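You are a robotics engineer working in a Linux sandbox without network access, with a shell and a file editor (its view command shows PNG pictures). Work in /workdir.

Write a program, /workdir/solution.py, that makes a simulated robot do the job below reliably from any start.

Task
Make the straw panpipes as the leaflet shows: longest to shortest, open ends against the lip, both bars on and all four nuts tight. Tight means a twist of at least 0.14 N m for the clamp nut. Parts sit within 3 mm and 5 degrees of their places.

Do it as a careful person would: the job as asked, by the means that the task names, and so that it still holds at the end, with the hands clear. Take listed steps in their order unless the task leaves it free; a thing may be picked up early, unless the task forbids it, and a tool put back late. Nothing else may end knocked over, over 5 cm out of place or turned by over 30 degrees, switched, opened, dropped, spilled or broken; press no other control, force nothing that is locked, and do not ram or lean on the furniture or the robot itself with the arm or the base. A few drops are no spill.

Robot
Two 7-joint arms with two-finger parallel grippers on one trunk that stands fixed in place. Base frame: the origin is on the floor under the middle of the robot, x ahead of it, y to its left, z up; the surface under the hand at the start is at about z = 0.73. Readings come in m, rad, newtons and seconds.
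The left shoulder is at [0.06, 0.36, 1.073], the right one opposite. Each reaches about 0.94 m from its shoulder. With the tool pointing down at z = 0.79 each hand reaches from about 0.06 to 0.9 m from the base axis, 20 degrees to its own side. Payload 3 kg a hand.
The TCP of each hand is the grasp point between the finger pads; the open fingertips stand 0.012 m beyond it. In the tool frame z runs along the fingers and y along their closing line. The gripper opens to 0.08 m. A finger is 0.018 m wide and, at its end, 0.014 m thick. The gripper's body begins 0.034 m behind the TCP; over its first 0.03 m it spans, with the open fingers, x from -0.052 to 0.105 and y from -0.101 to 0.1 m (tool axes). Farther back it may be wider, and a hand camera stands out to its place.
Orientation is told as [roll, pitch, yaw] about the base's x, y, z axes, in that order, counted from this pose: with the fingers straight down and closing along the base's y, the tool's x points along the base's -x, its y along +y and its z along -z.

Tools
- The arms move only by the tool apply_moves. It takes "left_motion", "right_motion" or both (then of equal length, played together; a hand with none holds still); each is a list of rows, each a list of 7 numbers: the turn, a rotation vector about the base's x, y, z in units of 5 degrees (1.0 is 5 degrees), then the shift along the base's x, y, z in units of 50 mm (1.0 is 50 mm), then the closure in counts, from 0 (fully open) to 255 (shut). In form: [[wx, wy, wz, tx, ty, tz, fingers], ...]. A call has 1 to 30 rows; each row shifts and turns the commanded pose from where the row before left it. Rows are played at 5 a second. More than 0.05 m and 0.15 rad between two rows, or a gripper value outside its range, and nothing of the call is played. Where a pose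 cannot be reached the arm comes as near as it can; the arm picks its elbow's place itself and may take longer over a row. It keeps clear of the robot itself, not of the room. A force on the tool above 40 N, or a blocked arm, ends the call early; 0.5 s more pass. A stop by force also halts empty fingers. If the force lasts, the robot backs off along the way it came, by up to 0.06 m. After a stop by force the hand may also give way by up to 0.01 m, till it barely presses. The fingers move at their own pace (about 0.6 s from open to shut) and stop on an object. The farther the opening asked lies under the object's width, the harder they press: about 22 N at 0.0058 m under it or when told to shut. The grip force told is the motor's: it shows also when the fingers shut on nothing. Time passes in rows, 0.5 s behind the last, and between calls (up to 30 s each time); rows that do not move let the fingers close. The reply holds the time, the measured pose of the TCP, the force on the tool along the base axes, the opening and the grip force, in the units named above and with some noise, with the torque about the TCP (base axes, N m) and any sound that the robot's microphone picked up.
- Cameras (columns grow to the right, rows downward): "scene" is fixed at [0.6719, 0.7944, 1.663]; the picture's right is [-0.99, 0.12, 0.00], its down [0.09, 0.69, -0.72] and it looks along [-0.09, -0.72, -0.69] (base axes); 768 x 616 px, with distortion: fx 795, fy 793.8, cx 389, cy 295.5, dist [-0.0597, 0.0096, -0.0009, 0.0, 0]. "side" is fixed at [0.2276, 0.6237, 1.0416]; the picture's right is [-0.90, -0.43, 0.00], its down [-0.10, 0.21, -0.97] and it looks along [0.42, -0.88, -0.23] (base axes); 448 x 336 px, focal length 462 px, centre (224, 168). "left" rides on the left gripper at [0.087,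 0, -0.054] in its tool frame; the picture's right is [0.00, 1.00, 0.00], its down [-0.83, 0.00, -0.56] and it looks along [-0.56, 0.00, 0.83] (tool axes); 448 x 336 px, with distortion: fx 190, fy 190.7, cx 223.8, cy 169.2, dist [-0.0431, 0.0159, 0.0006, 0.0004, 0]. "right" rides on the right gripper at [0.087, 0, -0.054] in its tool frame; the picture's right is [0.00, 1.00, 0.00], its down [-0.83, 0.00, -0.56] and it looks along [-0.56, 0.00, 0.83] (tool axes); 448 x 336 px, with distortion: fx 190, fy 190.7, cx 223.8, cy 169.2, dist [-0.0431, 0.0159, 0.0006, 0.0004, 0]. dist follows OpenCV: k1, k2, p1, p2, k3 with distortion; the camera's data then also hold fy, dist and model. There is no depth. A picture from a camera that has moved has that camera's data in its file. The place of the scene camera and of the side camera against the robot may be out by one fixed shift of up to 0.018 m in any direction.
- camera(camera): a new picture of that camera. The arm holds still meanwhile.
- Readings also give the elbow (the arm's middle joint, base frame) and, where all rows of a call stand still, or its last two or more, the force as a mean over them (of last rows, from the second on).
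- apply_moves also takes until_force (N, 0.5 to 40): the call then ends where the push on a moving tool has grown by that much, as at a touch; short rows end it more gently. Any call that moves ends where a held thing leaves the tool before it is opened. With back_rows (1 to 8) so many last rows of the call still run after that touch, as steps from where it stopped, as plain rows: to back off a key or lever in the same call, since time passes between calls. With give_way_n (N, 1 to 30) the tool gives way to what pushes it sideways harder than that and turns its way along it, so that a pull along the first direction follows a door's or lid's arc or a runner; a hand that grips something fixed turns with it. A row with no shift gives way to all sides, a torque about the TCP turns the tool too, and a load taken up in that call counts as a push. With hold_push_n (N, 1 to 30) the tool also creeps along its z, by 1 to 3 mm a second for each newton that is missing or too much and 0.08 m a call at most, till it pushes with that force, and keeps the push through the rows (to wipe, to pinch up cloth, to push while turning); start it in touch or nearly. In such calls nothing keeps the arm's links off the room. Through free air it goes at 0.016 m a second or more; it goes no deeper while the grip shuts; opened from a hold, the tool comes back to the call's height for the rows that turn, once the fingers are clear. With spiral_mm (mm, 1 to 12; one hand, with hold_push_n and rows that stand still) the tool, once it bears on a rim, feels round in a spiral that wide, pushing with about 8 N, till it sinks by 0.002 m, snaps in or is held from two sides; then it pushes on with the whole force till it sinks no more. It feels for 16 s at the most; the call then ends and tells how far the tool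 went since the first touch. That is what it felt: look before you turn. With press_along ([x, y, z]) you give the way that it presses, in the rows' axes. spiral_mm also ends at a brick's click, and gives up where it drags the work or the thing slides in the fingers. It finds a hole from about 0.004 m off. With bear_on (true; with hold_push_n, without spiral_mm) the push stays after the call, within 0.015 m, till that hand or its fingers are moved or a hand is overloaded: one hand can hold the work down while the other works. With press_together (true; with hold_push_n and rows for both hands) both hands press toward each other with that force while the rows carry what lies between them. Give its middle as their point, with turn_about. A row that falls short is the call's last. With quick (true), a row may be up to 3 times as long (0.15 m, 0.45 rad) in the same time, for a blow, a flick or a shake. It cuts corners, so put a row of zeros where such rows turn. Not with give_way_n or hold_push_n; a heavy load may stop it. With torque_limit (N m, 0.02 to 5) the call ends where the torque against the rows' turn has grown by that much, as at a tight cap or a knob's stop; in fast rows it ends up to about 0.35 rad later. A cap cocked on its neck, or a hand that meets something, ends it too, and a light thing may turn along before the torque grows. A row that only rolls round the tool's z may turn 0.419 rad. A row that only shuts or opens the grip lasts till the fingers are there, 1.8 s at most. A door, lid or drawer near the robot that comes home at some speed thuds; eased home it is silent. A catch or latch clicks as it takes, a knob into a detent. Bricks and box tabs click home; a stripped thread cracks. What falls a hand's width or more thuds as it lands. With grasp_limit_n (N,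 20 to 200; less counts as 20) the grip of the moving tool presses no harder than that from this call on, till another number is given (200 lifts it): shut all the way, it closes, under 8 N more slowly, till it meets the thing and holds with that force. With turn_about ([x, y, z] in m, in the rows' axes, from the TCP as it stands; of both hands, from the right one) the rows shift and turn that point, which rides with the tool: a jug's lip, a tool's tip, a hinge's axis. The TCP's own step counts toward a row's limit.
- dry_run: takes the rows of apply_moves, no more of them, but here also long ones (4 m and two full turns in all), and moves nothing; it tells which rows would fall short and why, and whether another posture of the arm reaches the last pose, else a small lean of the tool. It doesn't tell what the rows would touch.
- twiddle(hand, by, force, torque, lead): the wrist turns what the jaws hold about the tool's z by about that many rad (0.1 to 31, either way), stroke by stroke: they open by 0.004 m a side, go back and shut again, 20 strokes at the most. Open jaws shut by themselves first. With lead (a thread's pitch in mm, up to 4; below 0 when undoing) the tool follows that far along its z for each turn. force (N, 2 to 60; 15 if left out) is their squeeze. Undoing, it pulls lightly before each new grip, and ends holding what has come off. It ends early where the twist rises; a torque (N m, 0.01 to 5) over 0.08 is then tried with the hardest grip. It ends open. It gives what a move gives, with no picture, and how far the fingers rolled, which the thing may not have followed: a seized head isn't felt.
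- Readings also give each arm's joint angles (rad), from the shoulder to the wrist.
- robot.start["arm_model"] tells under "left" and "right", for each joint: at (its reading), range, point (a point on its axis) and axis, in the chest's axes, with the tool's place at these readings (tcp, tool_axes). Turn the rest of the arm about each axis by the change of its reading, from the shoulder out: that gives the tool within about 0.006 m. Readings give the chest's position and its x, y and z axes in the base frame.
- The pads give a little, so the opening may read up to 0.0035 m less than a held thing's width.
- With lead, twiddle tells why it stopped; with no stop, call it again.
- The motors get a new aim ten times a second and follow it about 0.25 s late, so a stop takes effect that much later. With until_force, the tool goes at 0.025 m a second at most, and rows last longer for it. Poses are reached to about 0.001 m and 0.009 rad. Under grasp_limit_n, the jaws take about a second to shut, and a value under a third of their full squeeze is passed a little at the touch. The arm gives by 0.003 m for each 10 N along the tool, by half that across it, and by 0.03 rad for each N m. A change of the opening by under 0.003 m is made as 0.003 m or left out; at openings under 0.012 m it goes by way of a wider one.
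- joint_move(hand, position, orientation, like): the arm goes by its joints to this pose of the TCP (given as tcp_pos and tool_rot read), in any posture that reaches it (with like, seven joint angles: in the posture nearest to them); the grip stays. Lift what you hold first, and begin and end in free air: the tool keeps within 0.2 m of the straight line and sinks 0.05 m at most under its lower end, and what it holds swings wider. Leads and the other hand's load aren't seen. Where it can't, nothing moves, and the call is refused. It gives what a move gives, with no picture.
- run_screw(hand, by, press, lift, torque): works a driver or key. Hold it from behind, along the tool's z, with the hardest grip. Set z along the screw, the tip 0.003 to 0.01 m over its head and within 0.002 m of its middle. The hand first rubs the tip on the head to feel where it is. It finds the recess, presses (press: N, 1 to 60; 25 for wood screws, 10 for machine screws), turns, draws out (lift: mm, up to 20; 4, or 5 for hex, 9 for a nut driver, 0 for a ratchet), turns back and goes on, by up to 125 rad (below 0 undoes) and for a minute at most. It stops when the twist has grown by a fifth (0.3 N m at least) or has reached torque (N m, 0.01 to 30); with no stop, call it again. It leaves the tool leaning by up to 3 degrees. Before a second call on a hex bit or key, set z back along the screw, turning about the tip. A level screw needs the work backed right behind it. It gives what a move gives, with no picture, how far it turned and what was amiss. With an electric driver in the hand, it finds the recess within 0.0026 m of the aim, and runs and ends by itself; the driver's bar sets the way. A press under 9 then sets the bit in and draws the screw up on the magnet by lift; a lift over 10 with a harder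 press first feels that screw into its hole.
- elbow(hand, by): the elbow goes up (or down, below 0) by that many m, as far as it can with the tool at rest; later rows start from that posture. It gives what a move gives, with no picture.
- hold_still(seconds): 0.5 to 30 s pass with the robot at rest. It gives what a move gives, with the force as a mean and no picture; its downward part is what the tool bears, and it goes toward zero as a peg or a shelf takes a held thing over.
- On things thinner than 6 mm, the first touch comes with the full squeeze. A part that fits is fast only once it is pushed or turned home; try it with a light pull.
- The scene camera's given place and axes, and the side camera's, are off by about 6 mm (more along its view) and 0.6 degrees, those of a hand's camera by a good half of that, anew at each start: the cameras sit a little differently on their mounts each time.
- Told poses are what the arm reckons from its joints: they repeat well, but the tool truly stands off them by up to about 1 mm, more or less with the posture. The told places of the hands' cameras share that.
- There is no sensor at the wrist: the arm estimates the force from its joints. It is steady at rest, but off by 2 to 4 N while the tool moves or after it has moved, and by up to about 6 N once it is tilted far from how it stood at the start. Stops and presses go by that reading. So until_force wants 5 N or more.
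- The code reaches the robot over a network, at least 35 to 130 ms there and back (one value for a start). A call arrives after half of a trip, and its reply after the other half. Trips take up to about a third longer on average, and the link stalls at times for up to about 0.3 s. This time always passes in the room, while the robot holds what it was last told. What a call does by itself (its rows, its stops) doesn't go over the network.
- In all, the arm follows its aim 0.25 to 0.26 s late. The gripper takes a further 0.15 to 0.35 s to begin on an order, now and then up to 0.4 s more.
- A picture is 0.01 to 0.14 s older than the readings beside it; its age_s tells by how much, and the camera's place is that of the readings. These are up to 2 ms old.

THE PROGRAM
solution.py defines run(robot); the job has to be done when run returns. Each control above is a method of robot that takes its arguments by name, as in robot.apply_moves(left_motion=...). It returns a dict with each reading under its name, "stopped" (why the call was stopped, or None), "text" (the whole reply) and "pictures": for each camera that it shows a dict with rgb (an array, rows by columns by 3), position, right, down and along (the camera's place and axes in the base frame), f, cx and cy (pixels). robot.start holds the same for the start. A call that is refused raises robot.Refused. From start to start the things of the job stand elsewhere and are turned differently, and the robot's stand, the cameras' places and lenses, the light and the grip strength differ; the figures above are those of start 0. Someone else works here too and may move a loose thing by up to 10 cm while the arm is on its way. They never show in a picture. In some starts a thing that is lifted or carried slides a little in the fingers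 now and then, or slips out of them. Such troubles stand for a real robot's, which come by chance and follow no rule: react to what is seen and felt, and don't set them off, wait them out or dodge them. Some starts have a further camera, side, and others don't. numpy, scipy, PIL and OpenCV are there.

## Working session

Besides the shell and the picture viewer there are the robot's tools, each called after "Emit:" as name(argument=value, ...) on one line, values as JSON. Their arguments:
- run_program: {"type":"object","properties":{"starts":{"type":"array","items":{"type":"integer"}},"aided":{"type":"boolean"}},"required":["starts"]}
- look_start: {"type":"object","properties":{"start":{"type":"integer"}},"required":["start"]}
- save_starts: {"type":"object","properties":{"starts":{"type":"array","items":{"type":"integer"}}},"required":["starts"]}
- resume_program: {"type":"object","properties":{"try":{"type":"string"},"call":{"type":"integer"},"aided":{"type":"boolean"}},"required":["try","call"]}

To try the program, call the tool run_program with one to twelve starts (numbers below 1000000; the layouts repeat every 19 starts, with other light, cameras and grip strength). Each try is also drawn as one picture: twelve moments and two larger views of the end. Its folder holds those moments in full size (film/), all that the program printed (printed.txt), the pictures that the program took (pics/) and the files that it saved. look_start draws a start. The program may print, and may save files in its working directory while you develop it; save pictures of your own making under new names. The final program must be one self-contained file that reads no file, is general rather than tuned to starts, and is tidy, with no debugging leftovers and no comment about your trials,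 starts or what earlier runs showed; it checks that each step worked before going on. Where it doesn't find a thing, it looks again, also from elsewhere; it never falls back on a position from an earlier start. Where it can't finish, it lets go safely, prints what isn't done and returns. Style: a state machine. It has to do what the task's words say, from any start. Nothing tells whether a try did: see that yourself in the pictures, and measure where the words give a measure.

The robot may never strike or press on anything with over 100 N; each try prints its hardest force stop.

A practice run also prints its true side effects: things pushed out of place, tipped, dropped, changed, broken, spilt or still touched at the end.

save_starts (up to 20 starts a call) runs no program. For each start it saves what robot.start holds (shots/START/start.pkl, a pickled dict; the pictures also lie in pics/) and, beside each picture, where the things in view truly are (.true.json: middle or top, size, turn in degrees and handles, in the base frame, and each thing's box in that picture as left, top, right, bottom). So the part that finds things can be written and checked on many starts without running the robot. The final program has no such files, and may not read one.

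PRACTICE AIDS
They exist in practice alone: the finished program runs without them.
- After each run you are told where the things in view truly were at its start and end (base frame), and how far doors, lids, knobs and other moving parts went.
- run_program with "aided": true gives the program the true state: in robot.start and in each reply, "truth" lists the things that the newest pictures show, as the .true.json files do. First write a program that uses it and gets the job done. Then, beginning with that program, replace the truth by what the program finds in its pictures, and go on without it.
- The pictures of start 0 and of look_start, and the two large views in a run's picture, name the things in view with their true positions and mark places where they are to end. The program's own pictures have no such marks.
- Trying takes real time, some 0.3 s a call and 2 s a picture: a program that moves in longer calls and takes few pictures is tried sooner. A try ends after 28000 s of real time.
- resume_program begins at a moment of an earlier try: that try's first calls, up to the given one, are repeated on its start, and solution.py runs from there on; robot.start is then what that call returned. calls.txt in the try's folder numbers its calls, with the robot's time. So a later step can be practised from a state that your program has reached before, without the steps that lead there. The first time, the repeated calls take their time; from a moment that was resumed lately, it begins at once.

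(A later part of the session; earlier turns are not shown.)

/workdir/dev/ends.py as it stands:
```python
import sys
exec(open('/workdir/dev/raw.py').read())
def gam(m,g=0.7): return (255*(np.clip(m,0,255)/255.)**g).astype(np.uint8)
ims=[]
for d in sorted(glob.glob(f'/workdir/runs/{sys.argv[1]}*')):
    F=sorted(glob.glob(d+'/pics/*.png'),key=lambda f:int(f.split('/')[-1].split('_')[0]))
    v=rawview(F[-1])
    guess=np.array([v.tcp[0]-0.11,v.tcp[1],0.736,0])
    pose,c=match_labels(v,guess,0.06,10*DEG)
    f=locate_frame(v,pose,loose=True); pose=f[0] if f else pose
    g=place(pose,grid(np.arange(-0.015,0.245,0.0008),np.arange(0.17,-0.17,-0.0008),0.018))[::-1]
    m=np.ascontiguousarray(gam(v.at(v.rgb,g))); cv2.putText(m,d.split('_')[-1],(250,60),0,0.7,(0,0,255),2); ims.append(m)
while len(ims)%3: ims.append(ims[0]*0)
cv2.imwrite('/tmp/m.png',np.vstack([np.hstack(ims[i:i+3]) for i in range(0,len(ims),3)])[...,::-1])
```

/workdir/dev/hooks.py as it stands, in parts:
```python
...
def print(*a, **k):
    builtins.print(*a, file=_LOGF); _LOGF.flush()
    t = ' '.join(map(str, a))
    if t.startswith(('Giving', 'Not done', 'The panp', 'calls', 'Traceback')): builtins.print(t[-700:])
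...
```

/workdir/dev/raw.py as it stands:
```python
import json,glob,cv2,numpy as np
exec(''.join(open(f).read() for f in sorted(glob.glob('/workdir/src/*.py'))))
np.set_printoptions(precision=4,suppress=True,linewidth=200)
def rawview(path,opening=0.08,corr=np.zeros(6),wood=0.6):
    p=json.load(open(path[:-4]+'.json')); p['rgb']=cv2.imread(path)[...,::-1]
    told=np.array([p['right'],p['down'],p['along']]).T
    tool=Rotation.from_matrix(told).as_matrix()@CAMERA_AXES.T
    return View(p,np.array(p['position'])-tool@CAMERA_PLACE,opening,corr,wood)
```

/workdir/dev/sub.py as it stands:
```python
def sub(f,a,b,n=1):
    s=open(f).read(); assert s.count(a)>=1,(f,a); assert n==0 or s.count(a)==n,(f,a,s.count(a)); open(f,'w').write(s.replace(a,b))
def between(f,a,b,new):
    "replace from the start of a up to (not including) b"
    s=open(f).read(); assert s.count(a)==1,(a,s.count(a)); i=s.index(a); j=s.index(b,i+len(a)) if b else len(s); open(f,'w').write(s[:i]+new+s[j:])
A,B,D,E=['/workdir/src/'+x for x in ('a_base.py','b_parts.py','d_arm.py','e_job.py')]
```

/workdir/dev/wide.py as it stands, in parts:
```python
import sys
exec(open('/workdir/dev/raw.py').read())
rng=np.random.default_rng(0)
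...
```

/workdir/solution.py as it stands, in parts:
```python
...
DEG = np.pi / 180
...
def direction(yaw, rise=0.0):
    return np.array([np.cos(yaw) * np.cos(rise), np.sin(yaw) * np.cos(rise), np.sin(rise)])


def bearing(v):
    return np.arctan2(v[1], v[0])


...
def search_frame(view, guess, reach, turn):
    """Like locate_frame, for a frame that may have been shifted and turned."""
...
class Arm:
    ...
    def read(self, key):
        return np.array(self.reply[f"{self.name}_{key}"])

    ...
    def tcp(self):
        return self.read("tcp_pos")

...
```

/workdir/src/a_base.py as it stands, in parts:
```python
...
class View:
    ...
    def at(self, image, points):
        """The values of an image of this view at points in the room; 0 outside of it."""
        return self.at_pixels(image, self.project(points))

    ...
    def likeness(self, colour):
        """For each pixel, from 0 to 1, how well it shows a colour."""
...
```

Emit:
run_program(starts=[124,125,126,127,128,129,130,131,132,133,134,135])

```text
start 124: the program ran to its end; ended at 1627 s after 1152 calls; force stops 0; side effects: none; picture: runs/055_start124/film.png
truly, at the start (base frame, m): panpipe frame middle [0.774, -0.22, 0.752], turned -90.0 degrees; long straw pipe middle [0.71, -0.505, 0.75], turned -90.0 degrees; long straw pipe middle [0.693, 0.121, 0.75], turned -90.0 degrees; long straw pipe middle [0.687, -0.631, 0.75], turned -90.0 degrees; long straw pipe middle [0.678, 0.205, 0.75], turned -90.0 degrees; long straw pipe middle [0.669, 0.037, 0.75], turned -90.0 degrees; long straw pipe middle [0.666, -0.547, 0.749], turned -90.0 degrees; long straw pipe middle [0.654, -0.005, 0.75], turned -90.0 degrees; short straw pipe middle [0.65, 0.163,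 0.75], turned -90.0 degrees; short straw pipe middle [0.648, -0.589, 0.75], turned -90.0 degrees; short straw pipe middle [0.639, 0.079, 0.75], turned -90.0 degrees; short straw pipe middle [0.642, -0.463, 0.75], turned -90.0 degrees; clamp bar middle [0.592, -0.223, 0.748], turned -91.0 degrees; clamp bar middle [0.636, -0.224, 0.748], turned -91.0 degrees; clamp nut middle [0.789, 0.051, 0.743], turned 61.0 degrees; clamp nut middle [0.852, -0.494, 0.743], turned -90.0 degrees
truly, at the end (base frame, m): panpipe frame middle [0.731, -0.218, 0.752], turned -93.0 degrees; long straw pipe middle [0.771, -0.099, 0.748], turned -93.0 degrees; long straw pipe middle [0.759, -0.123, 0.748], turned -93.0 degrees; long straw pipe middle [0.747, -0.147, 0.748], turned -93.0 degrees; long straw pipe middle [0.741, -0.17, 0.748], turned -93.0 degrees; long straw pipe middle [0.73, -0.194, 0.748], turned -93.0 degrees; long straw pipe middle [0.721, -0.217, 0.748], turned -93.0 degrees; long straw pipe middle [0.713, -0.241, 0.748], turned -93.0 degrees; short straw pipe middle [0.708, -0.265, 0.748], turned -93.0 degrees; short straw pipe middle [0.701, -0.288, 0.748], turned -93.0 degrees; short straw pipe middle [0.694, -0.312, 0.748], turned -93.0 degrees; short straw pipe middle [0.691, -0.336, 0.748], turned -93.0 degrees; clamp bar middle [0.67, -0.214, 0.759], turned -93.0 degrees; clamp bar middle [0.764, -0.219, 0.759], turned -112.0 degrees; clamp nut middle [0.821, -0.074, 0.771], turned 28.0 degrees; clamp nut middle [0.662, -0.362, 0.771], turned -109.0 degrees
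The rear left nut is tight: 0.30 N m.
The front left nut is tight: 0.39 N m.
The rear right nut is tight: 0.38 N m.
The front right nut is tight: 0.48 N m.
The panpipes are finished.

start 125: the program ran to its end; ended at 1354 s after 1088 calls; force stops 0; side effects: none; picture: runs/055_start125/film.png
truly, at the start (base frame, m): panpipe frame middle [0.724, -0.27, 0.752], turned -90.0 degrees; long straw pipe middle [0.656, -0.527, 0.75], turned -90.0 degrees; long straw pipe middle [0.643, 0.071, 0.75], turned -90.0 degrees; long straw pipe middle [0.633, -0.653, 0.75], turned -90.0 degrees; long straw pipe middle [0.628, 0.155, 0.75], turned -90.0 degrees; long straw pipe middle [0.619, -0.013, 0.75], turned -90.0 degrees; long straw pipe middle [0.612, -0.569, 0.749], turned -90.0 degrees; long straw pipe middle [0.604, -0.055, 0.75], turned -90.0 degrees; short straw pipe middle [0.6, 0.113, 0.75], turned -90.0 degrees; short straw pipe middle [0.595, -0.611, 0.75], turned -90.0 degrees; short straw pipe middle [0.589, 0.029, 0.75], turned -90.0 degrees; short straw pipe middle [0.587, -0.485, 0.75], turned -90.0 degrees; clamp bar middle [0.533, -0.27, 0.748], turned -90.0 degrees; clamp bar middle [0.577, -0.27, 0.748], turned -90.0 degrees; clamp nut middle [0.72, -0.018, 0.743], turned -136.0 degrees; clamp nut middle [0.739, -0.487, 0.743], turned -1.0 degrees
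truly, at the end (base frame, m): panpipe frame middle [0.682, -0.269, 0.752], turned -93.0 degrees; long straw pipe middle [0.723, -0.151, 0.748], turned -94.0 degrees; long straw pipe middle [0.71, -0.175, 0.748], turned -93.0 degrees; long straw pipe middle [0.698, -0.198, 0.748], turned -93.0 degrees; long straw pipe middle [0.692, -0.222, 0.748], turned -93.0 degrees; long straw pipe middle [0.681, -0.245, 0.748], turned -93.0 degrees; long straw pipe middle [0.672, -0.269, 0.748], turned -93.0 degrees; long straw pipe middle [0.664, -0.292, 0.748], turned -93.0 degrees; short straw pipe middle [0.659, -0.316, 0.748], turned -93.0 degrees; short straw pipe middle [0.652, -0.339, 0.748], turned -94.0 degrees; short straw pipe middle [0.644, -0.363, 0.748], turned -94.0 degrees; short straw pipe middle [0.64, -0.387, 0.748], turned -94.0 degrees; clamp bar middle [0.621, -0.266, 0.759], turned -93.0 degrees; clamp bar middle [0.714, -0.271, 0.759], turned -112.0 degrees; clamp nut middle [0.773, -0.126, 0.771], turned -138.0 degrees; clamp nut middle [0.657, -0.416, 0.771], turned -28.0 degrees
The rear left nut is tight: 0.34 N m.
The front left nut is tight: 0.38 N m.
The rear right nut is tight: 0.40 N m.
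The front right nut is tight: 0.47 N m.
The panpipes are finished.

start 126: the program ran to its end; ended at 1553 s after 1209 calls; force stops 0; side effects: none; picture: runs/055_start126/film.png
truly, at the start (base frame, m): panpipe frame middle [0.724, -0.17, 0.752], turned -90.0 degrees; long straw pipe middle [0.656, -0.427, 0.75], turned -90.0 degrees; long straw pipe middle [0.644, 0.171, 0.75], turned -90.0 degrees; long straw pipe middle [0.633, -0.553, 0.75], turned -90.0 degrees; long straw pipe middle [0.628, 0.255, 0.75], turned -90.0 degrees; long straw pipe middle [0.619, 0.087, 0.75], turned -90.0 degrees; long straw pipe middle [0.612, -0.469, 0.749], turned -90.0 degrees; long straw pipe middle [0.604, 0.045, 0.75], turned -90.0 degrees; short straw pipe middle [0.601, 0.213, 0.75], turned -90.0 degrees; short straw pipe middle [0.595, -0.511, 0.75], turned -90.0 degrees; short straw pipe middle [0.59, 0.129, 0.75], turned -90.0 degrees; short straw pipe middle [0.587, -0.385, 0.75], turned -90.0 degrees; clamp bar middle [0.533, -0.17, 0.748], turned -90.0 degrees; clamp bar middle [0.577, -0.17, 0.748], turned -90.0 degrees; clamp nut middle [0.837, 0.079, 0.74], turned -82.0 degrees; clamp nut middle [0.781, -0.386, 0.743], turned 12.0 degrees
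truly, at the end (base frame, m): panpipe frame middle [0.69, -0.171, 0.752], turned -94.0 degrees; long straw pipe middle [0.732, -0.053, 0.748], turned -94.0 degrees; long straw pipe middle [0.719, -0.077, 0.748], turned -94.0 degrees; long straw pipe middle [0.707, -0.1, 0.748], turned -94.0 degrees; long straw pipe middle [0.701, -0.124, 0.748], turned -94.0 degrees; long straw pipe middle [0.69, -0.147, 0.748], turned -94.0 degrees; long straw pipe middle [0.681, -0.17, 0.748], turned -94.0 degrees; long straw pipe middle [0.672, -0.194, 0.748], turned -94.0 degrees; short straw pipe middle [0.666, -0.217, 0.748], turned -94.0 degrees; short straw pipe middle [0.659, -0.241, 0.748], turned -94.0 degrees; short straw pipe middle [0.652, -0.265, 0.748], turned -94.0 degrees; short straw pipe middle [0.648, -0.288, 0.748], turned -94.0 degrees; clamp bar middle [0.629, -0.166, 0.759], turned -94.0 degrees; clamp bar middle [0.723, -0.173, 0.759], turned -113.0 degrees; clamp nut middle [0.639, -0.019, 0.771], turned -76.0 degrees; clamp nut middle [0.619, -0.314, 0.771], turned -4.0 degrees
lay_straw: the straw is not in the fingers as it was
lay_straw: the straw is not in the fingers as it was
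lay_straw: the straw is not in the fingers as it was
lay_straw: the straw is not in the fingers as it was
The rear left nut is tight: 0.30 N m.
The front left nut is tight: 0.41 N m.
The rear right nut is tight: 0.38 N m.
The front right nut is tight: 0.40 N m.
The panpipes are finished.

start 127: the program ran to its end; ended at 1408 s after 1082 calls; force stops 0; side effects: none; picture: runs/055_start127/film.png
truly, at the start (base frame, m): panpipe frame middle [0.724, -0.32, 0.752], turned -90.0 degrees; long straw pipe middle [0.656, -0.577, 0.75], turned -90.0 degrees; long straw pipe middle [0.643, 0.021, 0.75], turned -90.0 degrees; long straw pipe middle [0.633, -0.703, 0.75], turned -90.0 degrees; long straw pipe middle [0.628, 0.105, 0.75], turned -90.0 degrees; long straw pipe middle [0.619, -0.063, 0.75], turned -90.0 degrees; long straw pipe middle [0.612, -0.619, 0.749], turned -90.0 degrees; long straw pipe middle [0.604, -0.105, 0.75], turned -90.0 degrees; short straw pipe middle [0.6, 0.063, 0.75], turned -90.0 degrees; short straw pipe middle [0.595, -0.661, 0.75], turned -90.0 degrees; short straw pipe middle [0.59, -0.021, 0.75], turned -90.0 degrees; short straw pipe middle [0.587, -0.535, 0.75], turned -90.0 degrees; clamp bar middle [0.542, -0.319, 0.748], turned -90.0 degrees; clamp bar middle [0.586, -0.318, 0.748], turned -90.0 degrees; clamp nut middle [0.827, -0.077, 0.738], turned -14.0 degrees; clamp nut middle [0.802, -0.549, 0.743], turned 135.0 degrees
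truly, at the end (base frame, m): panpipe frame middle [0.693, -0.322, 0.752], turned -96.0 degrees; long straw pipe middle [0.739, -0.207, 0.748], turned -96.0 degrees; long straw pipe middle [0.726, -0.23, 0.748], turned -96.0 degrees; long straw pipe middle [0.712, -0.252, 0.748], turned -96.0 degrees; long straw pipe middle [0.705, -0.276, 0.748], turned -96.0 degrees; long straw pipe middle [0.693, -0.299, 0.748], turned -96.0 degrees; long straw pipe middle [0.683, -0.322, 0.748], turned -96.0 degrees; long straw pipe middle [0.673, -0.345, 0.748], turned -96.0 degrees; short straw pipe middle [0.668, -0.368, 0.748], turned -96.0 degrees; short straw pipe middle [0.659, -0.392, 0.748], turned -96.0 degrees; short straw pipe middle [0.651, -0.415, 0.748], turned -96.0 degrees; short straw pipe middle [0.646, -0.439, 0.748], turned -96.0 degrees; clamp bar middle [0.632, -0.317, 0.759], turned -96.0 degrees; clamp bar middle [0.726, -0.326, 0.759], turned -115.0 degrees; clamp nut middle [0.647, -0.169, 0.771], turned 153.0 degrees; clamp nut middle [0.662, -0.468, 0.771], turned 101.0 degrees
The rear left nut is tight: 0.36 N m.
The front left nut is tight: 0.45 N m.
The rear right nut is tight: 0.34 N m.
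The front right nut is tight: 0.42 N m.
The panpipes are finished.

start 128: the program ran to its end; ended at 1267 s after 1014 calls; force stops 0; side effects: none; picture: runs/055_start128/film.png
truly, at the start (base frame, m): panpipe frame middle [0.723, -0.289, 0.752], turned -90.0 degrees; long straw pipe middle [0.653, -0.559, 0.75], turned -87.0 degrees; long straw pipe middle [0.644, 0.071, 0.75], turned -90.0 degrees; long straw pipe middle [0.637, -0.686, 0.75], turned -87.0 degrees; long straw pipe middle [0.628, 0.155, 0.75], turned -90.0 degrees; long straw pipe middle [0.619, -0.013, 0.75], turned -90.0 degrees; long straw pipe middle [0.612, -0.603, 0.749], turned -87.0 degrees; long straw pipe middle [0.604, -0.055, 0.75], turned -90.0 degrees; short straw pipe middle [0.601, 0.113, 0.75], turned -90.0 degrees; short straw pipe middle [0.597, -0.646, 0.75], turned -87.0 degrees; short straw pipe middle [0.59, 0.029, 0.75], turned -90.0 degrees; short straw pipe middle [0.583, -0.52, 0.75], turned -87.0 degrees; clamp bar middle [0.533, -0.263, 0.748], turned -90.0 degrees; clamp bar middle [0.577, -0.264, 0.748], turned -90.0 degrees; clamp nut middle [0.807, -0.006, 0.743], turned -104.0 degrees; clamp nut middle [0.791, -0.572, 0.743], turned 5.0 degrees
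truly, at the end (base frame, m): panpipe frame middle [0.68, -0.288, 0.752], turned -91.0 degrees; long straw pipe middle [0.716, -0.168, 0.748], turned -91.0 degrees; long straw pipe middle [0.703, -0.192, 0.748], turned -91.0 degrees; long straw pipe middle [0.692, -0.216, 0.748], turned -91.0 degrees; long straw pipe middle [0.688, -0.24, 0.748], turned -91.0 degrees; long straw pipe middle [0.678, -0.264, 0.748], turned -90.0 degrees; long straw pipe middle [0.671, -0.287, 0.748], turned -90.0 degrees; long straw pipe middle [0.662, -0.312, 0.748], turned -90.0 degrees; short straw pipe middle [0.658, -0.336, 0.748], turned -91.0 degrees; short straw pipe middle [0.652, -0.359, 0.748], turned -91.0 degrees; short straw pipe middle [0.648, -0.383, 0.748], turned -91.0 degrees; short straw pipe middle [0.646, -0.407, 0.748], turned -91.0 degrees; clamp bar middle [0.619, -0.287, 0.759], turned -91.0 degrees; clamp bar middle [0.713, -0.287, 0.759], turned -109.0 degrees; clamp nut middle [0.62, -0.139, 0.771], turned -101.0 degrees; clamp nut middle [0.617, -0.435, 0.771], turned -15.0 degrees
The rear left nut is tight: 0.33 N m.
The front left nut is tight: 0.49 N m.
The rear right nut is tight: 0.31 N m.
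The front right nut is tight: 0.41 N m.
The panpipes are finished.

start 129: the program ran to its end; ended at 1409 s after 1091 calls; force stops 0; side effects: none; picture: runs/055_start129/film.png
truly, at the start (base frame, m): panpipe frame middle [0.724, -0.22, 0.752], turned -90.0 degrees; long straw pipe middle [0.656, -0.477, 0.75], turned -90.0 degrees; long straw pipe middle [0.643, 0.121, 0.75], turned -90.0 degrees; long straw pipe middle [0.633, -0.603, 0.75], turned -90.0 degrees; long straw pipe middle [0.628, 0.205, 0.75], turned -90.0 degrees; long straw pipe middle [0.619, 0.037, 0.75], turned -90.0 degrees; long straw pipe middle [0.612, -0.519, 0.749], turned -90.0 degrees; long straw pipe middle [0.604, -0.005, 0.75], turned -90.0 degrees; short straw pipe middle [0.6, 0.163, 0.75], turned -90.0 degrees; short straw pipe middle [0.595, -0.561, 0.75], turned -90.0 degrees; short straw pipe middle [0.589, 0.079, 0.75], turned -90.0 degrees; short straw pipe middle [0.587, -0.435, 0.75], turned -90.0 degrees; clamp bar middle [0.54, -0.224, 0.748], turned -90.0 degrees; clamp bar middle [0.584, -0.225, 0.748], turned -90.0 degrees; clamp nut middle [0.783, 0.009, 0.743], turned 170.0 degrees; clamp nut middle [0.758, -0.43, 0.743], turned 88.0 degrees
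truly, at the end (base frame, m): panpipe frame middle [0.693, -0.224, 0.752], turned -94.0 degrees; long straw pipe middle [0.734, -0.107, 0.748], turned -94.0 degrees; long straw pipe middle [0.721, -0.13, 0.748], turned -94.0 degrees; long straw pipe middle [0.71, -0.153, 0.748], turned -94.0 degrees; long straw pipe middle [0.703, -0.177, 0.748], turned -94.0 degrees; long straw pipe middle [0.692, -0.2, 0.748], turned -94.0 degrees; long straw pipe middle [0.683, -0.223, 0.748], turned -94.0 degrees; long straw pipe middle [0.674, -0.247, 0.748], turned -94.0 degrees; short straw pipe middle [0.669, -0.27, 0.748], turned -94.0 degrees; short straw pipe middle [0.661, -0.294, 0.748], turned 19.0 degrees; short straw pipe middle [0.655, -0.318, 0.748], turned -94.0 degrees; short straw pipe middle [0.651, -0.341, 0.748], turned -94.0 degrees; clamp bar middle [0.632, -0.221, 0.759], turned -93.0 degrees; clamp bar middle [0.726, -0.226, 0.759], turned -112.0 degrees; clamp nut middle [0.642, -0.072, 0.771], turned 110.0 degrees; clamp nut middle [0.622, -0.368, 0.771], turned 65.0 degrees
The rear left nut is tight: 0.33 N m.
The front left nut is tight: 0.36 N m.
The rear right nut is tight: 0.44 N m.
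The front right nut is tight: 0.33 N m.
The panpipes are finished.

start 130: the program ran to its end; ended at 1470 s after 1130 calls; force stops 0; side effects: none; picture: runs/055_start130/film.png
truly, at the start (base frame, m): panpipe frame middle [0.724, -0.17, 0.752], turned -90.0 degrees; long straw pipe middle [0.66, -0.438, 0.75], turned -89.0 degrees; long straw pipe middle [0.643, 0.171, 0.75], turned -90.0 degrees; long straw pipe middle [0.64, -0.564, 0.75], turned -89.0 degrees; long straw pipe middle [0.628, 0.255, 0.75], turned -90.0 degrees; long straw pipe middle [0.619, 0.087, 0.75], turned -90.0 degrees; long straw pipe middle [0.617, -0.48, 0.749], turned -89.0 degrees; long straw pipe middle [0.604, 0.045, 0.75], turned -90.0 degrees; short straw pipe middle [0.6, 0.213, 0.75], turned -90.0 degrees; short straw pipe middle [0.601, -0.523, 0.75], turned -89.0 degrees; short straw pipe middle [0.589, 0.129, 0.75], turned -90.0 degrees; short straw pipe middle [0.591, -0.397, 0.75], turned -89.0 degrees; clamp bar middle [0.533, -0.17, 0.748], turned -90.0 degrees; clamp bar middle [0.577, -0.17, 0.748], turned -90.0 degrees; clamp nut middle [0.722, 0.088, 0.743], turned -11.0 degrees; clamp nut middle [0.789, -0.402, 0.743], turned -166.0 degrees
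truly, at the end (base frame, m): panpipe frame middle [0.688, -0.174, 0.752], turned -95.0 degrees; long straw pipe middle [0.732, -0.057, 0.748], turned -94.0 degrees; long straw pipe middle [0.718, -0.081, 0.748], turned -95.0 degrees; long straw pipe middle [0.706, -0.104, 0.748], turned -95.0 degrees; long straw pipe middle [0.699, -0.127, 0.748], turned -95.0 degrees; long straw pipe middle [0.688, -0.15, 0.748], turned -95.0 degrees; long straw pipe middle [0.678, -0.173, 0.748], turned -94.0 degrees; long straw pipe middle [0.668, -0.197, 0.748], turned 85.0 degrees; short straw pipe middle [0.663, -0.221, 0.748], turned -94.0 degrees; short straw pipe middle [0.655, -0.244, 0.748], turned -94.0 degrees; short straw pipe middle [0.649, -0.268, 0.748], turned -95.0 degrees; short straw pipe middle [0.645, -0.291, 0.748], turned -95.0 degrees; clamp bar middle [0.627, -0.169, 0.759], turned -95.0 degrees; clamp bar middle [0.722, -0.177, 0.759], turned -113.0 degrees; clamp nut middle [0.783, -0.033, 0.771], turned -60.0 degrees; clamp nut middle [0.661, -0.32, 0.771], turned -170.0 degrees
The rear left nut is tight: 0.32 N m.
The front left nut is tight: 0.33 N m.
The rear right nut is tight: 0.30 N m.
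The front right nut is tight: 0.23 N m.
The panpipes are finished.

start 131: the program ran to its end; ended at 1337 s after 1014 calls; force stops 0; side effects: none; picture: runs/055_start131/film.png
truly, at the start (base frame, m): panpipe frame middle [0.724, -0.22, 0.752], turned -90.0 degrees; long straw pipe middle [0.656, -0.477, 0.75], turned -90.0 degrees; long straw pipe middle [0.643, 0.121, 0.75], turned -90.0 degrees; long straw pipe middle [0.633, -0.603, 0.75], turned -90.0 degrees; long straw pipe middle [0.628, 0.205, 0.75], turned -90.0 degrees; long straw pipe middle [0.619, 0.037, 0.75], turned -90.0 degrees; long straw pipe middle [0.612, -0.519, 0.749], turned -90.0 degrees; long straw pipe middle [0.604, -0.005, 0.75], turned -90.0 degrees; short straw pipe middle [0.6, 0.163, 0.75], turned -90.0 degrees; short straw pipe middle [0.595, -0.561, 0.75], turned -90.0 degrees; short straw pipe middle [0.589, 0.079, 0.75], turned -90.0 degrees; short straw pipe middle [0.587, -0.435, 0.75], turned -90.0 degrees; clamp bar middle [0.533, -0.22, 0.748], turned -90.0 degrees; clamp bar middle [0.577, -0.22, 0.748], turned -90.0 degrees; clamp nut middle [0.764, 0.015, 0.743], turned 116.0 degrees; clamp nut middle [0.811, -0.452, 0.743], turned 151.0 degrees
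truly, at the end (base frame, m): panpipe frame middle [0.686, -0.222, 0.752], turned -92.0 degrees; long straw pipe middle [0.725, -0.103, 0.748], turned -92.0 degrees; long straw pipe middle [0.711, -0.126, 0.748], turned -92.0 degrees; long straw pipe middle [0.7, -0.15, 0.748], turned -92.0 degrees; long straw pipe middle [0.694, -0.174, 0.748], turned -92.0 degrees; long straw pipe middle [0.684, -0.197, 0.748], turned -92.0 degrees; long straw pipe middle [0.675, -0.221, 0.748], turned -92.0 degrees; long straw pipe middle [0.667, -0.245, 0.748], turned 88.0 degrees; short straw pipe middle [0.663, -0.269, 0.748], turned -92.0 degrees; short straw pipe middle [0.656, -0.293, 0.748], turned -92.0 degrees; short straw pipe middle [0.651, -0.316, 0.748], turned -92.0 degrees; short straw pipe middle [0.647, -0.341, 0.748], turned -92.0 degrees; clamp bar middle [0.624, -0.22, 0.759], turned -92.0 degrees; clamp bar middle [0.72, -0.223, 0.759], turned -110.0 degrees; clamp nut middle [0.63, -0.072, 0.771], turned 59.0 degrees; clamp nut middle [0.665, -0.369, 0.771], turned 141.0 degrees
The rear left nut is tight: 0.48 N m.
The front left nut is tight: 0.40 N m.
The rear right nut is tight: 0.48 N m.
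The front right nut is tight: 0.47 N m.
The panpipes are finished.

start 132: the program ran to its end; ended at 1488 s after 1085 calls; force stops 0; side effects: none; picture: runs/055_start132/film.png
truly, at the start (base frame, m): panpipe frame middle [0.773, -0.12, 0.752], turned -90.0 degrees; long straw pipe middle [0.706, -0.377, 0.75], turned -90.0 degrees; long straw pipe middle [0.693, 0.221, 0.75], turned -90.0 degrees; long straw pipe middle [0.683, -0.503, 0.75], turned -90.0 degrees; long straw pipe middle [0.678, 0.305, 0.75], turned -90.0 degrees; long straw pipe middle [0.669, 0.137, 0.75], turned -90.0 degrees; long straw pipe middle [0.662, -0.419, 0.749], turned -90.0 degrees; long straw pipe middle [0.654, 0.095, 0.75], turned -90.0 degrees; short straw pipe middle [0.65, 0.263, 0.75], turned -90.0 degrees; short straw pipe middle [0.645, -0.461, 0.75], turned -90.0 degrees; short straw pipe middle [0.639, 0.179, 0.75], turned -90.0 degrees; short straw pipe middle [0.637, -0.335, 0.75], turned -90.0 degrees; clamp bar middle [0.586, -0.116, 0.748], turned -92.0 degrees; clamp bar middle [0.63, -0.118, 0.748], turned -92.0 degrees; clamp nut middle [0.817, 0.107, 0.743], turned 41.0 degrees; clamp nut middle [0.834, -0.33, 0.743], turned -147.0 degrees
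truly, at the end (base frame, m): panpipe frame middle [0.743, -0.126, 0.752], turned -95.0 degrees; long straw pipe middle [0.789, -0.01, 0.748], turned -95.0 degrees; long straw pipe middle [0.775, -0.033, 0.748], turned -95.0 degrees; long straw pipe middle [0.762, -0.056, 0.748], turned -95.0 degrees; long straw pipe middle [0.755, -0.079, 0.748], turned -95.0 degrees; long straw pipe middle [0.744, -0.102, 0.748], turned -96.0 degrees; long straw pipe middle [0.733, -0.125, 0.748], turned -96.0 degrees; long straw pipe middle [0.724, -0.148, 0.748], turned -96.0 degrees; short straw pipe middle [0.718, -0.171, 0.748], turned -95.0 degrees; short straw pipe middle [0.71, -0.195, 0.748], turned -95.0 degrees; short straw pipe middle [0.703, -0.219, 0.748], turned -95.0 degrees; short straw pipe middle [0.698, -0.242, 0.748], turned -95.0 degrees; clamp bar middle [0.682, -0.121, 0.759], turned -95.0 degrees; clamp bar middle [0.776, -0.129, 0.759], turned -114.0 degrees; clamp nut middle [0.84, 0.014, 0.771], turned -18.0 degrees; clamp nut middle [0.668, -0.267, 0.771], turned -164.0 degrees
The rear left nut is tight: 0.31 N m.
The front left nut is tight: 0.37 N m.
The rear right nut is tight: 0.53 N m.
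The front right nut is tight: 0.42 N m.
The panpipes are finished.

start 133: the program ran to its end; ended at 1321 s after 1042 calls; force stops 0; side effects: none; picture: runs/055_start133/film.png
truly, at the start (base frame, m): panpipe frame middle [0.724, -0.22, 0.752], turned -90.0 degrees; long straw pipe middle [0.652, -0.478, 0.75], turned -89.0 degrees; long straw pipe middle [0.643, 0.121, 0.75], turned -90.0 degrees; long straw pipe middle [0.631, -0.605, 0.75], turned -89.0 degrees; long straw pipe middle [0.628, 0.205, 0.75], turned -90.0 degrees; long straw pipe middle [0.619, 0.037, 0.75], turned -90.0 degrees; long straw pipe middle [0.608, -0.521, 0.749], turned -89.0 degrees; long straw pipe middle [0.604, -0.005, 0.75], turned -90.0 degrees; short straw pipe middle [0.6, 0.163, 0.75], turned -90.0 degrees; short straw pipe middle [0.592, -0.563, 0.75], turned -89.0 degrees; short straw pipe middle [0.589, 0.079, 0.75], turned -90.0 degrees; short straw pipe middle [0.583, -0.437, 0.75], turned -89.0 degrees; clamp bar middle [0.541, -0.22, 0.748], turned -88.0 degrees; clamp bar middle [0.585, -0.219, 0.748], turned -88.0 degrees; clamp nut middle [0.798, 0.025, 0.743], turned -90.0 degrees; clamp nut middle [0.824, -0.501, 0.738], turned -47.0 degrees
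truly, at the end (base frame, m): panpipe frame middle [0.682, -0.221, 0.752], turned -92.0 degrees; long straw pipe middle [0.722, -0.103, 0.748], turned -93.0 degrees; long straw pipe middle [0.708, -0.126, 0.748], turned -92.0 degrees; long straw pipe middle [0.697, -0.149, 0.748], turned -93.0 degrees; long straw pipe middle [0.691, -0.173, 0.748], turned -93.0 degrees; long straw pipe middle [0.681, -0.197, 0.748], turned -93.0 degrees; long straw pipe middle [0.672, -0.221, 0.748], turned -92.0 degrees; long straw pipe middle [0.664, -0.244, 0.748], turned -93.0 degrees; short straw pipe middle [0.659, -0.268, 0.748], turned -93.0 degrees; short straw pipe middle [0.652, -0.292, 0.748], turned -93.0 degrees; short straw pipe middle [0.646, -0.315, 0.748], turned -92.0 degrees; short straw pipe middle [0.643, -0.339, 0.748], turned -92.0 degrees; clamp bar middle [0.621, -0.219, 0.759], turned -93.0 degrees; clamp bar middle [0.715, -0.223, 0.759], turned -111.0 degrees; clamp nut middle [0.627, -0.07, 0.771], turned -143.0 degrees; clamp nut middle [0.614, -0.366, 0.771], turned -10.0 degrees
The rear left nut is tight: 0.38 N m.
The front left nut is tight: 0.38 N m.
The rear right nut is tight: 0.27 N m.
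The front right nut is tight: 0.34 N m.
The panpipes are finished.

start 134: the program ran to its end; ended at 1353 s after 1027 calls; force stops 0; side effects: none; picture: runs/055_start134/film.png
truly, at the start (base frame, m): panpipe frame middle [0.724, -0.22, 0.752], turned -90.0 degrees; long straw pipe middle [0.653, -0.494, 0.75], turned -86.0 degrees; long straw pipe middle [0.643, 0.121, 0.75], turned -90.0 degrees; long straw pipe middle [0.639, -0.621, 0.75], turned -86.0 degrees; long straw pipe middle [0.628, 0.205, 0.75], turned -90.0 degrees; long straw pipe middle [0.619, 0.037, 0.75], turned -90.0 degrees; long straw pipe middle [0.612, -0.538, 0.749], turned -86.0 degrees; long straw pipe middle [0.604, -0.005, 0.75], turned -90.0 degrees; short straw pipe middle [0.6, 0.163, 0.75], turned -90.0 degrees; short straw pipe middle [0.598, -0.582, 0.75], turned -86.0 degrees; short straw pipe middle [0.589, 0.079, 0.75], turned -90.0 degrees; short straw pipe middle [0.582, -0.456, 0.75], turned -86.0 degrees; clamp bar middle [0.538, -0.218, 0.748], turned -91.0 degrees; clamp bar middle [0.582, -0.219, 0.748], turned -91.0 degrees; clamp nut middle [0.795, 0.045, 0.743], turned -170.0 degrees; clamp nut middle [0.812, -0.451, 0.743], turned -108.0 degrees
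truly, at the end (base frame, m): panpipe frame middle [0.689, -0.218, 0.752], turned -95.0 degrees; long straw pipe middle [0.734, -0.102, 0.748], turned -95.0 degrees; long straw pipe middle [0.719, -0.124, 0.748], turned -95.0 degrees; long straw pipe middle [0.707, -0.148, 0.748], turned -95.0 degrees; long straw pipe middle [0.7, -0.171, 0.748], turned -95.0 degrees; long straw pipe middle [0.69, -0.194, 0.748], turned -95.0 degrees; long straw pipe middle [0.679, -0.218, 0.748], turned -95.0 degrees; long straw pipe middle [0.669, -0.241, 0.748], turned -95.0 degrees; short straw pipe middle [0.663, -0.265, 0.748], turned -95.0 degrees; short straw pipe middle [0.656, -0.287, 0.748], turned 85.0 degrees; short straw pipe middle [0.649, -0.311, 0.748], turned -95.0 degrees; short straw pipe middle [0.644, -0.335, 0.748], turned -95.0 degrees; clamp bar middle [0.628, -0.213, 0.759], turned -95.0 degrees; clamp bar middle [0.722, -0.222, 0.759], turned -114.0 degrees; clamp nut middle [0.785, -0.078, 0.771], turned 131.0 degrees; clamp nut middle [0.615, -0.36, 0.771], turned -134.0 degrees
The rear left nut is tight: 0.40 N m.
The front left nut is tight: 0.40 N m.
The rear right nut is tight: 0.33 N m.
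The front right nut is tight: 0.32 N m.
The panpipes are finished.

start 135: the program ran to its end; ended at 1326 s after 1021 calls; force stops 0; side effects: none; picture: runs/055_start135/film.png
truly, at the start (base frame, m): panpipe frame middle [0.723, -0.22, 0.752], turned -90.0 degrees; long straw pipe middle [0.656, -0.477, 0.75], turned -90.0 degrees; long straw pipe middle [0.644, 0.121, 0.75], turned -90.0 degrees; long straw pipe middle [0.633, -0.603, 0.75], turned -90.0 degrees; long straw pipe middle [0.628, 0.205, 0.75], turned -90.0 degrees; long straw pipe middle [0.619, 0.037, 0.75], turned -90.0 degrees; long straw pipe middle [0.612, -0.519, 0.749], turned -90.0 degrees; long straw pipe middle [0.604, -0.005, 0.75], turned -90.0 degrees; short straw pipe middle [0.601, 0.163, 0.75], turned -90.0 degrees; short straw pipe middle [0.595, -0.561, 0.75], turned -90.0 degrees; short straw pipe middle [0.59, 0.079, 0.75], turned -90.0 degrees; short straw pipe middle [0.587, -0.435, 0.75], turned -90.0 degrees; clamp bar middle [0.533, -0.22, 0.748], turned -90.0 degrees; clamp bar middle [0.577, -0.22, 0.748], turned -90.0 degrees; clamp nut middle [0.743, 0.038, 0.743], turned 83.0 degrees; clamp nut middle [0.711, -0.434, 0.743], turned -85.0 degrees
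truly, at the end (base frame, m): panpipe frame middle [0.681, -0.218, 0.752], turned -92.0 degrees; long straw pipe middle [0.718, -0.099, 0.748], turned -92.0 degrees; long straw pipe middle [0.706, -0.124, 0.748], turned -92.0 degrees; long straw pipe middle [0.695, -0.147, 0.748], turned -92.0 degrees; long straw pipe middle [0.689, -0.171, 0.748], turned -92.0 degrees; long straw pipe middle [0.68, -0.195, 0.748], turned -92.0 degrees; long straw pipe middle [0.671, -0.218, 0.748], turned -92.0 degrees; long straw pipe middle [0.663, -0.242, 0.748], turned 88.0 degrees; short straw pipe middle [0.659, -0.266, 0.748], turned -92.0 degrees; short straw pipe middle [0.652, -0.289, 0.748], turned -92.0 degrees; short straw pipe middle [0.646, -0.313, 0.748], turned -92.0 degrees; short straw pipe middle [0.643, -0.337, 0.748], turned -92.0 degrees; clamp bar middle [0.62, -0.217, 0.759], turned -92.0 degrees; clamp bar middle [0.714, -0.219, 0.759], turned -110.0 degrees; clamp nut middle [0.769, -0.073, 0.771], turned 79.0 degrees; clamp nut middle [0.66, -0.366, 0.771], turned -106.0 degrees
The rear left nut is tight: 0.42 N m.
The front left nut is tight: 0.55 N m.
The rear right nut is tight: 0.37 N m.
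The front right nut is tight: 0.40 N m.
The panpipes are finished.
```

```bash
cd /workdir; cmp solution.py dev/final_v3.py && cmp solution.py runs/055_start135/solution.py && echo "solution.py is the tried version"; python3 - <<'E'
import numpy as np
L=np.array([0.219,0.195,0.174,0.164,0.146,0.130,0.116,0.109,0.097,0.087,0.082]); Y=0.12-0.024*np.arange(11)
D={124:"774 -220 731 -218 771 -99 759 -123 747 -147 741 -170 730 -194 721 -217 713 -241 708 -265 701 -288 694 -312 691 -336 670 -214 764 -219",
125:"724 -270 682 -269 723 -151 710 -175 698 -198 692 -222 681 -245 672 -269 664 -292 659 -316 652 -339 644 -363 640 -387 621 -266 714 -271",
126:"724 -170 690 -171 732 -53 719 -77 707 -100 701 -124 690 -147 681 -170 672 -194 666 -217 659 -241 652 -265 648 -288 629 -166 723 -173",
127:"724 -320 693 -322 739 -207 726 -230 712 -252 705 -276 693 -299 683 -322 673 -345 668 -368 659 -392 651 -415 646 -439 632 -317 726 -326",
128:"723 -289 680 -288 716 -168 703 -192 692 -216 688 -240 678 -264 671 -287 662 -312 658 -336 652 -359 648 -383 646 -407 619 -287 713 -287",
129:"724 -220 693 -224 734 -107 721 -130 710 -153 703 -177 692 -200 683 -223 674 -247 669 -270 661 -294 655 -318 651 -341 632 -221 726 -226",
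130:"724 -170 688 -174 732 -57 718 -81 706 -104 699 -127 688 -150 678 -173 668 -197 663 -221 655 -244 649 -268 645 -291 627 -169 722 -177",
131:"724 -220 686 -222 725 -103 711 -126 700 -150 694 -174 684 -197 675 -221 667 -245 663 -269 656 -293 651 -316 647 -341 624 -220 720 -223",
132:"773 -120 743 -126 789 -10 775 -33 762 -56 755 -79 744 -102 733 -125 724 -148 718 -171 710 -195 703 -219 698 -242 682 -121 776 -129",
133:"724 -220 682 -221 722 -103 708 -126 697 -149 691 -173 681 -197 672 -221 664 -244 659 -268 652 -292 646 -315 643 -339 621 -219 715 -223",
134:"724 -220 689 -218 734 -102 719 -124 707 -148 700 -171 690 -194 679 -218 669 -241 663 -265 656 -287 649 -311 644 -335 628 -213 722 -222",
135:"723 -220 681 -218 718 -99 706 -124 695 -147 689 -171 680 -195 671 -218 663 -242 659 -266 652 -289 646 -313 643 -337 620 -217 714 -219"}
T={124:-3,125:-3,126:-4,127:-6,128:-1,129:-4,130:-5,131:-2,132:-5,133:-2,134:-5,135:-2}
for k,s in D.items():
    a=np.array(s.split(),float).reshape(-1,2); f=a[1]; y=np.radians(T[k]); R=np.array([[np.cos(y),-np.sin(y)],[np.sin(y),np.cos(y)]])
    want=np.r_[np.c_[L/2-0.0756,Y],[[0.0296-0.0909,0],[0.12395-0.0909,0]]]*1000
    e=np.linalg.norm((a[2:]-f)@R-want,axis=1)
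    print(k,'frame moved %.0f mm'%np.linalg.norm(a[1]-a[0]),'worst straw %.1f mm, worst bar %.1f mm'%(e[:11].max(),e[11:].max()))
E
python3 - <<'E'
exec(open('/workdir/dev/sub.py').read())
between('/workdir/dev/ends.py','    guess=np.array','    g=place','''    yaw=bearing(v.tool[:,1])-np.pi/2
    pose=search_frame(v,np.r_[v.tcp[:2]-0.11*direction(yaw)[:2],0.736,yaw],0.025,8*DEG)[0]
''')
E
python3 dev/ends.py 055
```

```text
solution.py is the tried version
124 frame moved 43 mm worst straw 1.2 mm, worst bar 0.8 mm
125 frame moved 42 mm worst straw 1.3 mm, worst bar 1.0 mm
126 frame moved 34 mm worst straw 1.6 mm, worst bar 0.7 mm
127 frame moved 31 mm worst straw 1.7 mm, worst bar 1.4 mm
128 frame moved 43 mm worst straw 2.7 mm, worst bar 1.6 mm
129 frame moved 31 mm worst straw 1.2 mm, worst bar 1.3 mm
130 frame moved 36 mm worst straw 2.0 mm, worst bar 1.1 mm
131 frame moved 38 mm worst straw 1.0 mm, worst bar 1.0 mm
132 frame moved 31 mm worst straw 2.0 mm, worst bar 0.3 mm
133 frame moved 42 mm worst straw 2.1 mm, worst bar 0.8 mm
134 frame moved 35 mm worst straw 1.5 mm, worst bar 1.1 mm
135 frame moved 42 mm worst straw 1.3 mm, worst bar 1.2 mm
```

View /tmp/m.png

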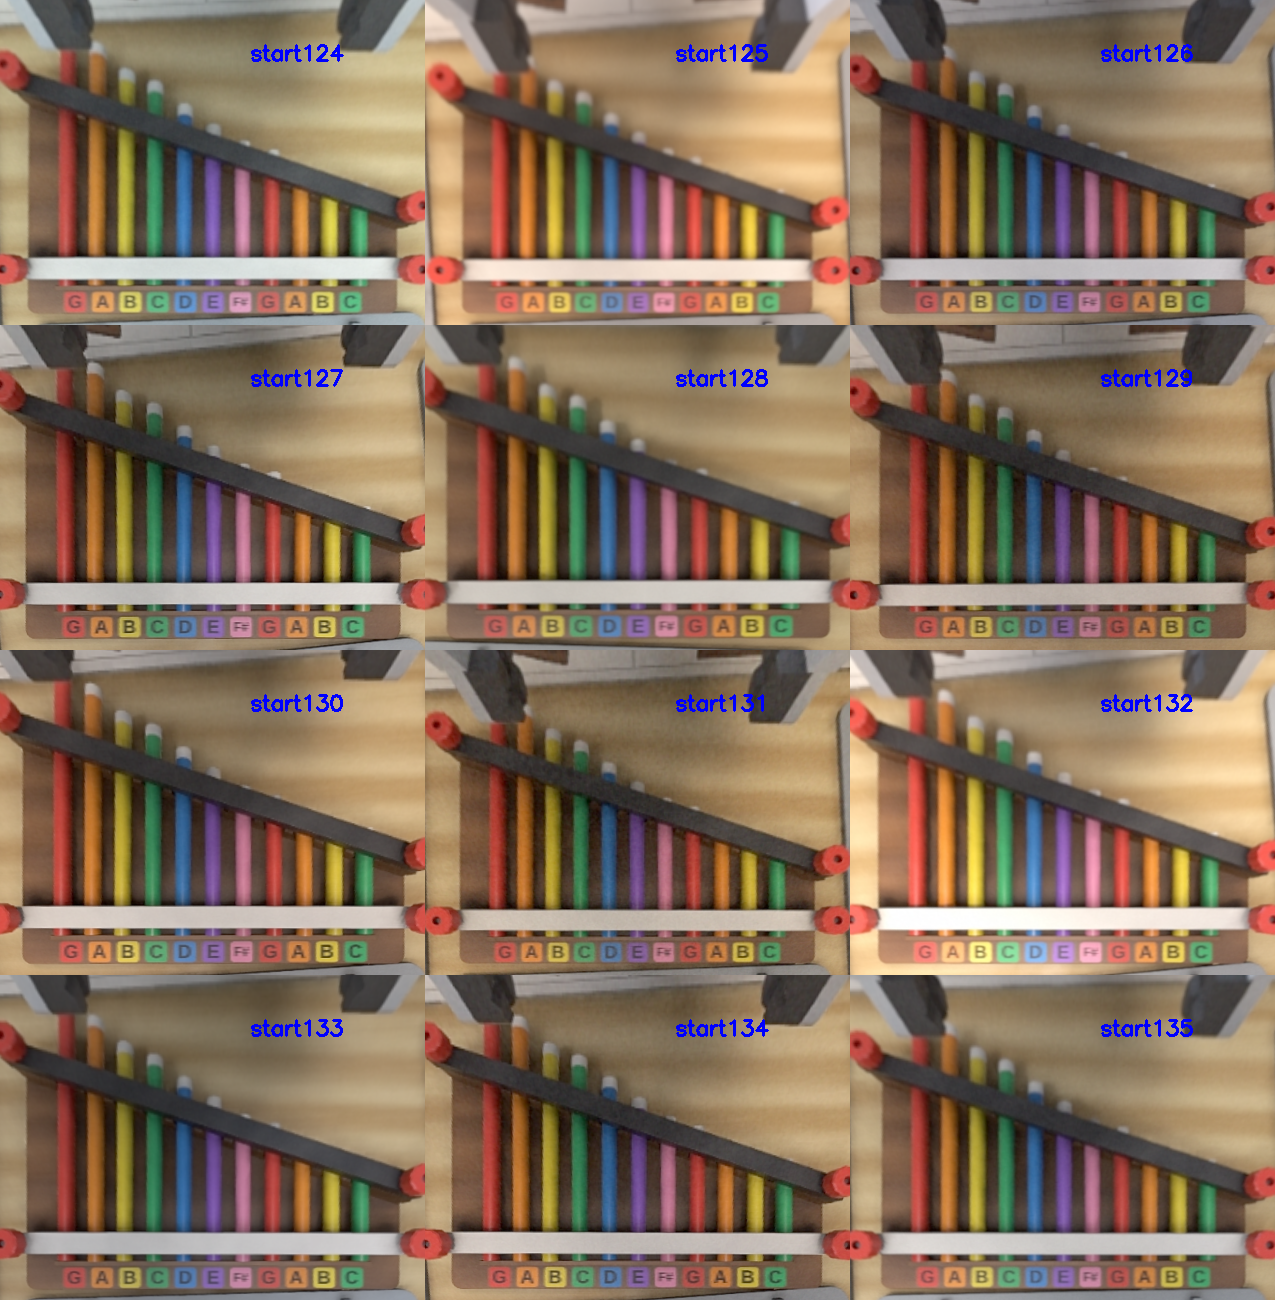

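View /workdir/runs/055_start126/film.png

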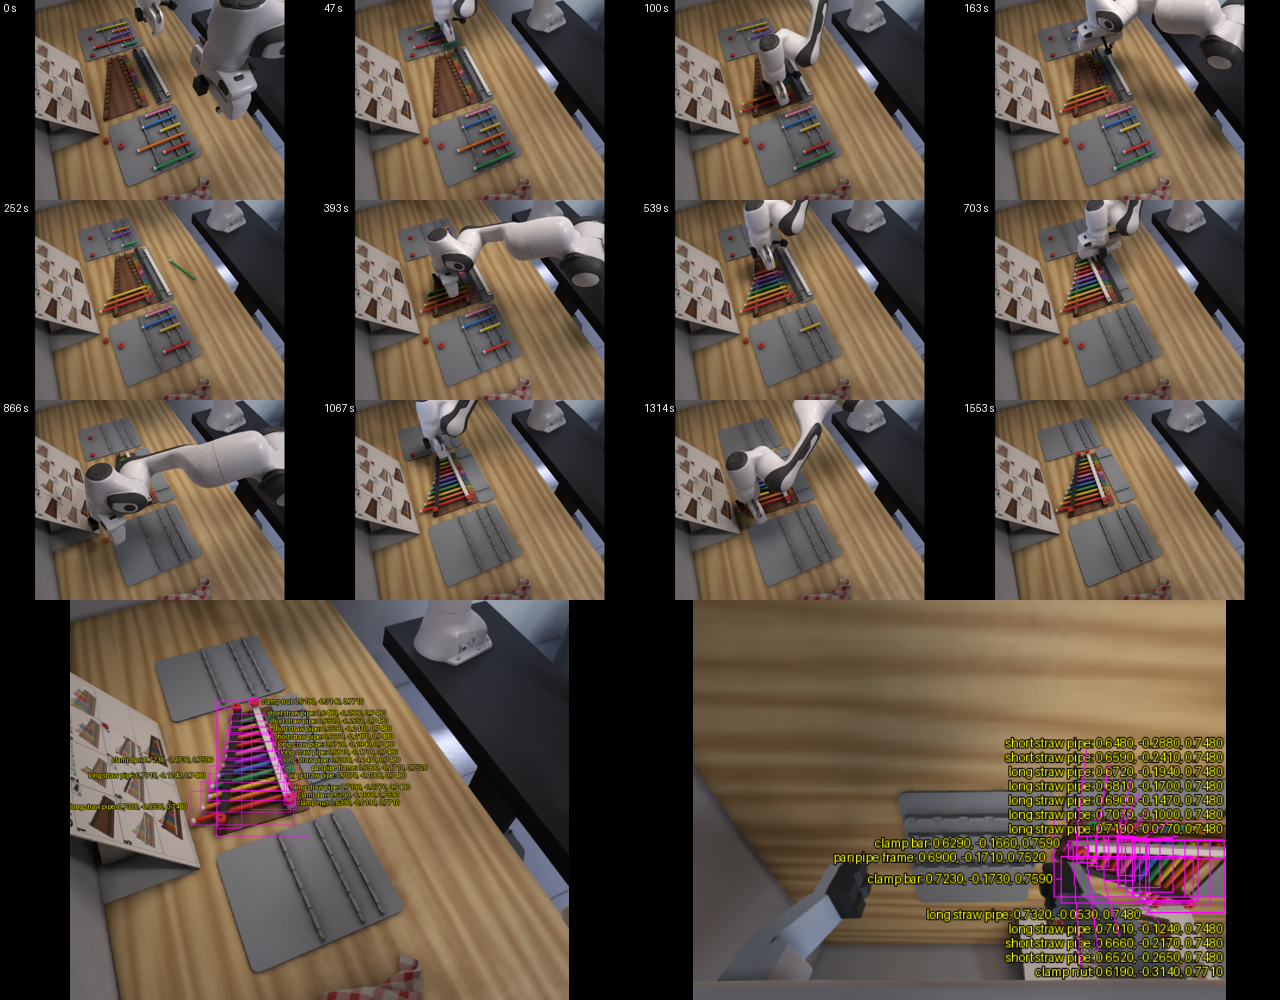

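```bash
cd /workdir; python3 - <<'E'
exec(open('/workdir/dev/raw.py').read())
F=sorted((f for f in glob.glob('/workdir/runs/055_start126/pics/*.png') if '/000_' not in f),key=lambda f:int(f.split('/')[-1].split('_')[0]))
ims=[]
for f in F[:130]:
    v=rawview(f,0.011)
    pts=v.tcp+np.outer([0.012,0.018,0.024],v.tool[:,0])+0.003*v.tool[:,2]
    if abs(v.tcp[2]-0.82)<0.004 and v.at(v.likeness('green'),pts).mean()>0.3:
        print(f,v.tcp); m=cv2.imread(f); m=(255*(m/255.)**0.7).astype(np.uint8)
        m=cv2.resize(m[40:260,140:310],None,fx=2.4,fy=2.4,interpolation=cv2.INTER_CUBIC); cv2.putText(m,f.split('/')[-1],(5,20),0,0.6,(0,255,255),2); ims.append(m)
while len(ims)%3: ims.append(ims[0]*0)
cv2.imwrite('/tmp/m.png',np.vstack([np.hstack(ims[i:i+3]) for i in range(0,len(ims),3)]))
E
```

```text
/workdir/runs/055_start126/pics/155_left.png [ 0.6637 -0.1215  0.8203]
/workdir/runs/055_start126/pics/188_left.png [ 0.6634 -0.1215  0.8199]
/workdir/runs/055_start126/pics/219_left.png [ 0.6779 -0.1222  0.82  ]
/workdir/runs/055_start126/pics/250_left.png [ 0.678  -0.1218  0.8199]
/workdir/runs/055_start126/pics/279_left.png [ 0.692  -0.1213  0.8202]
/workdir/runs/055_start126/pics/455_right.png [ 0.6651 -0.2892  0.8189]
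```

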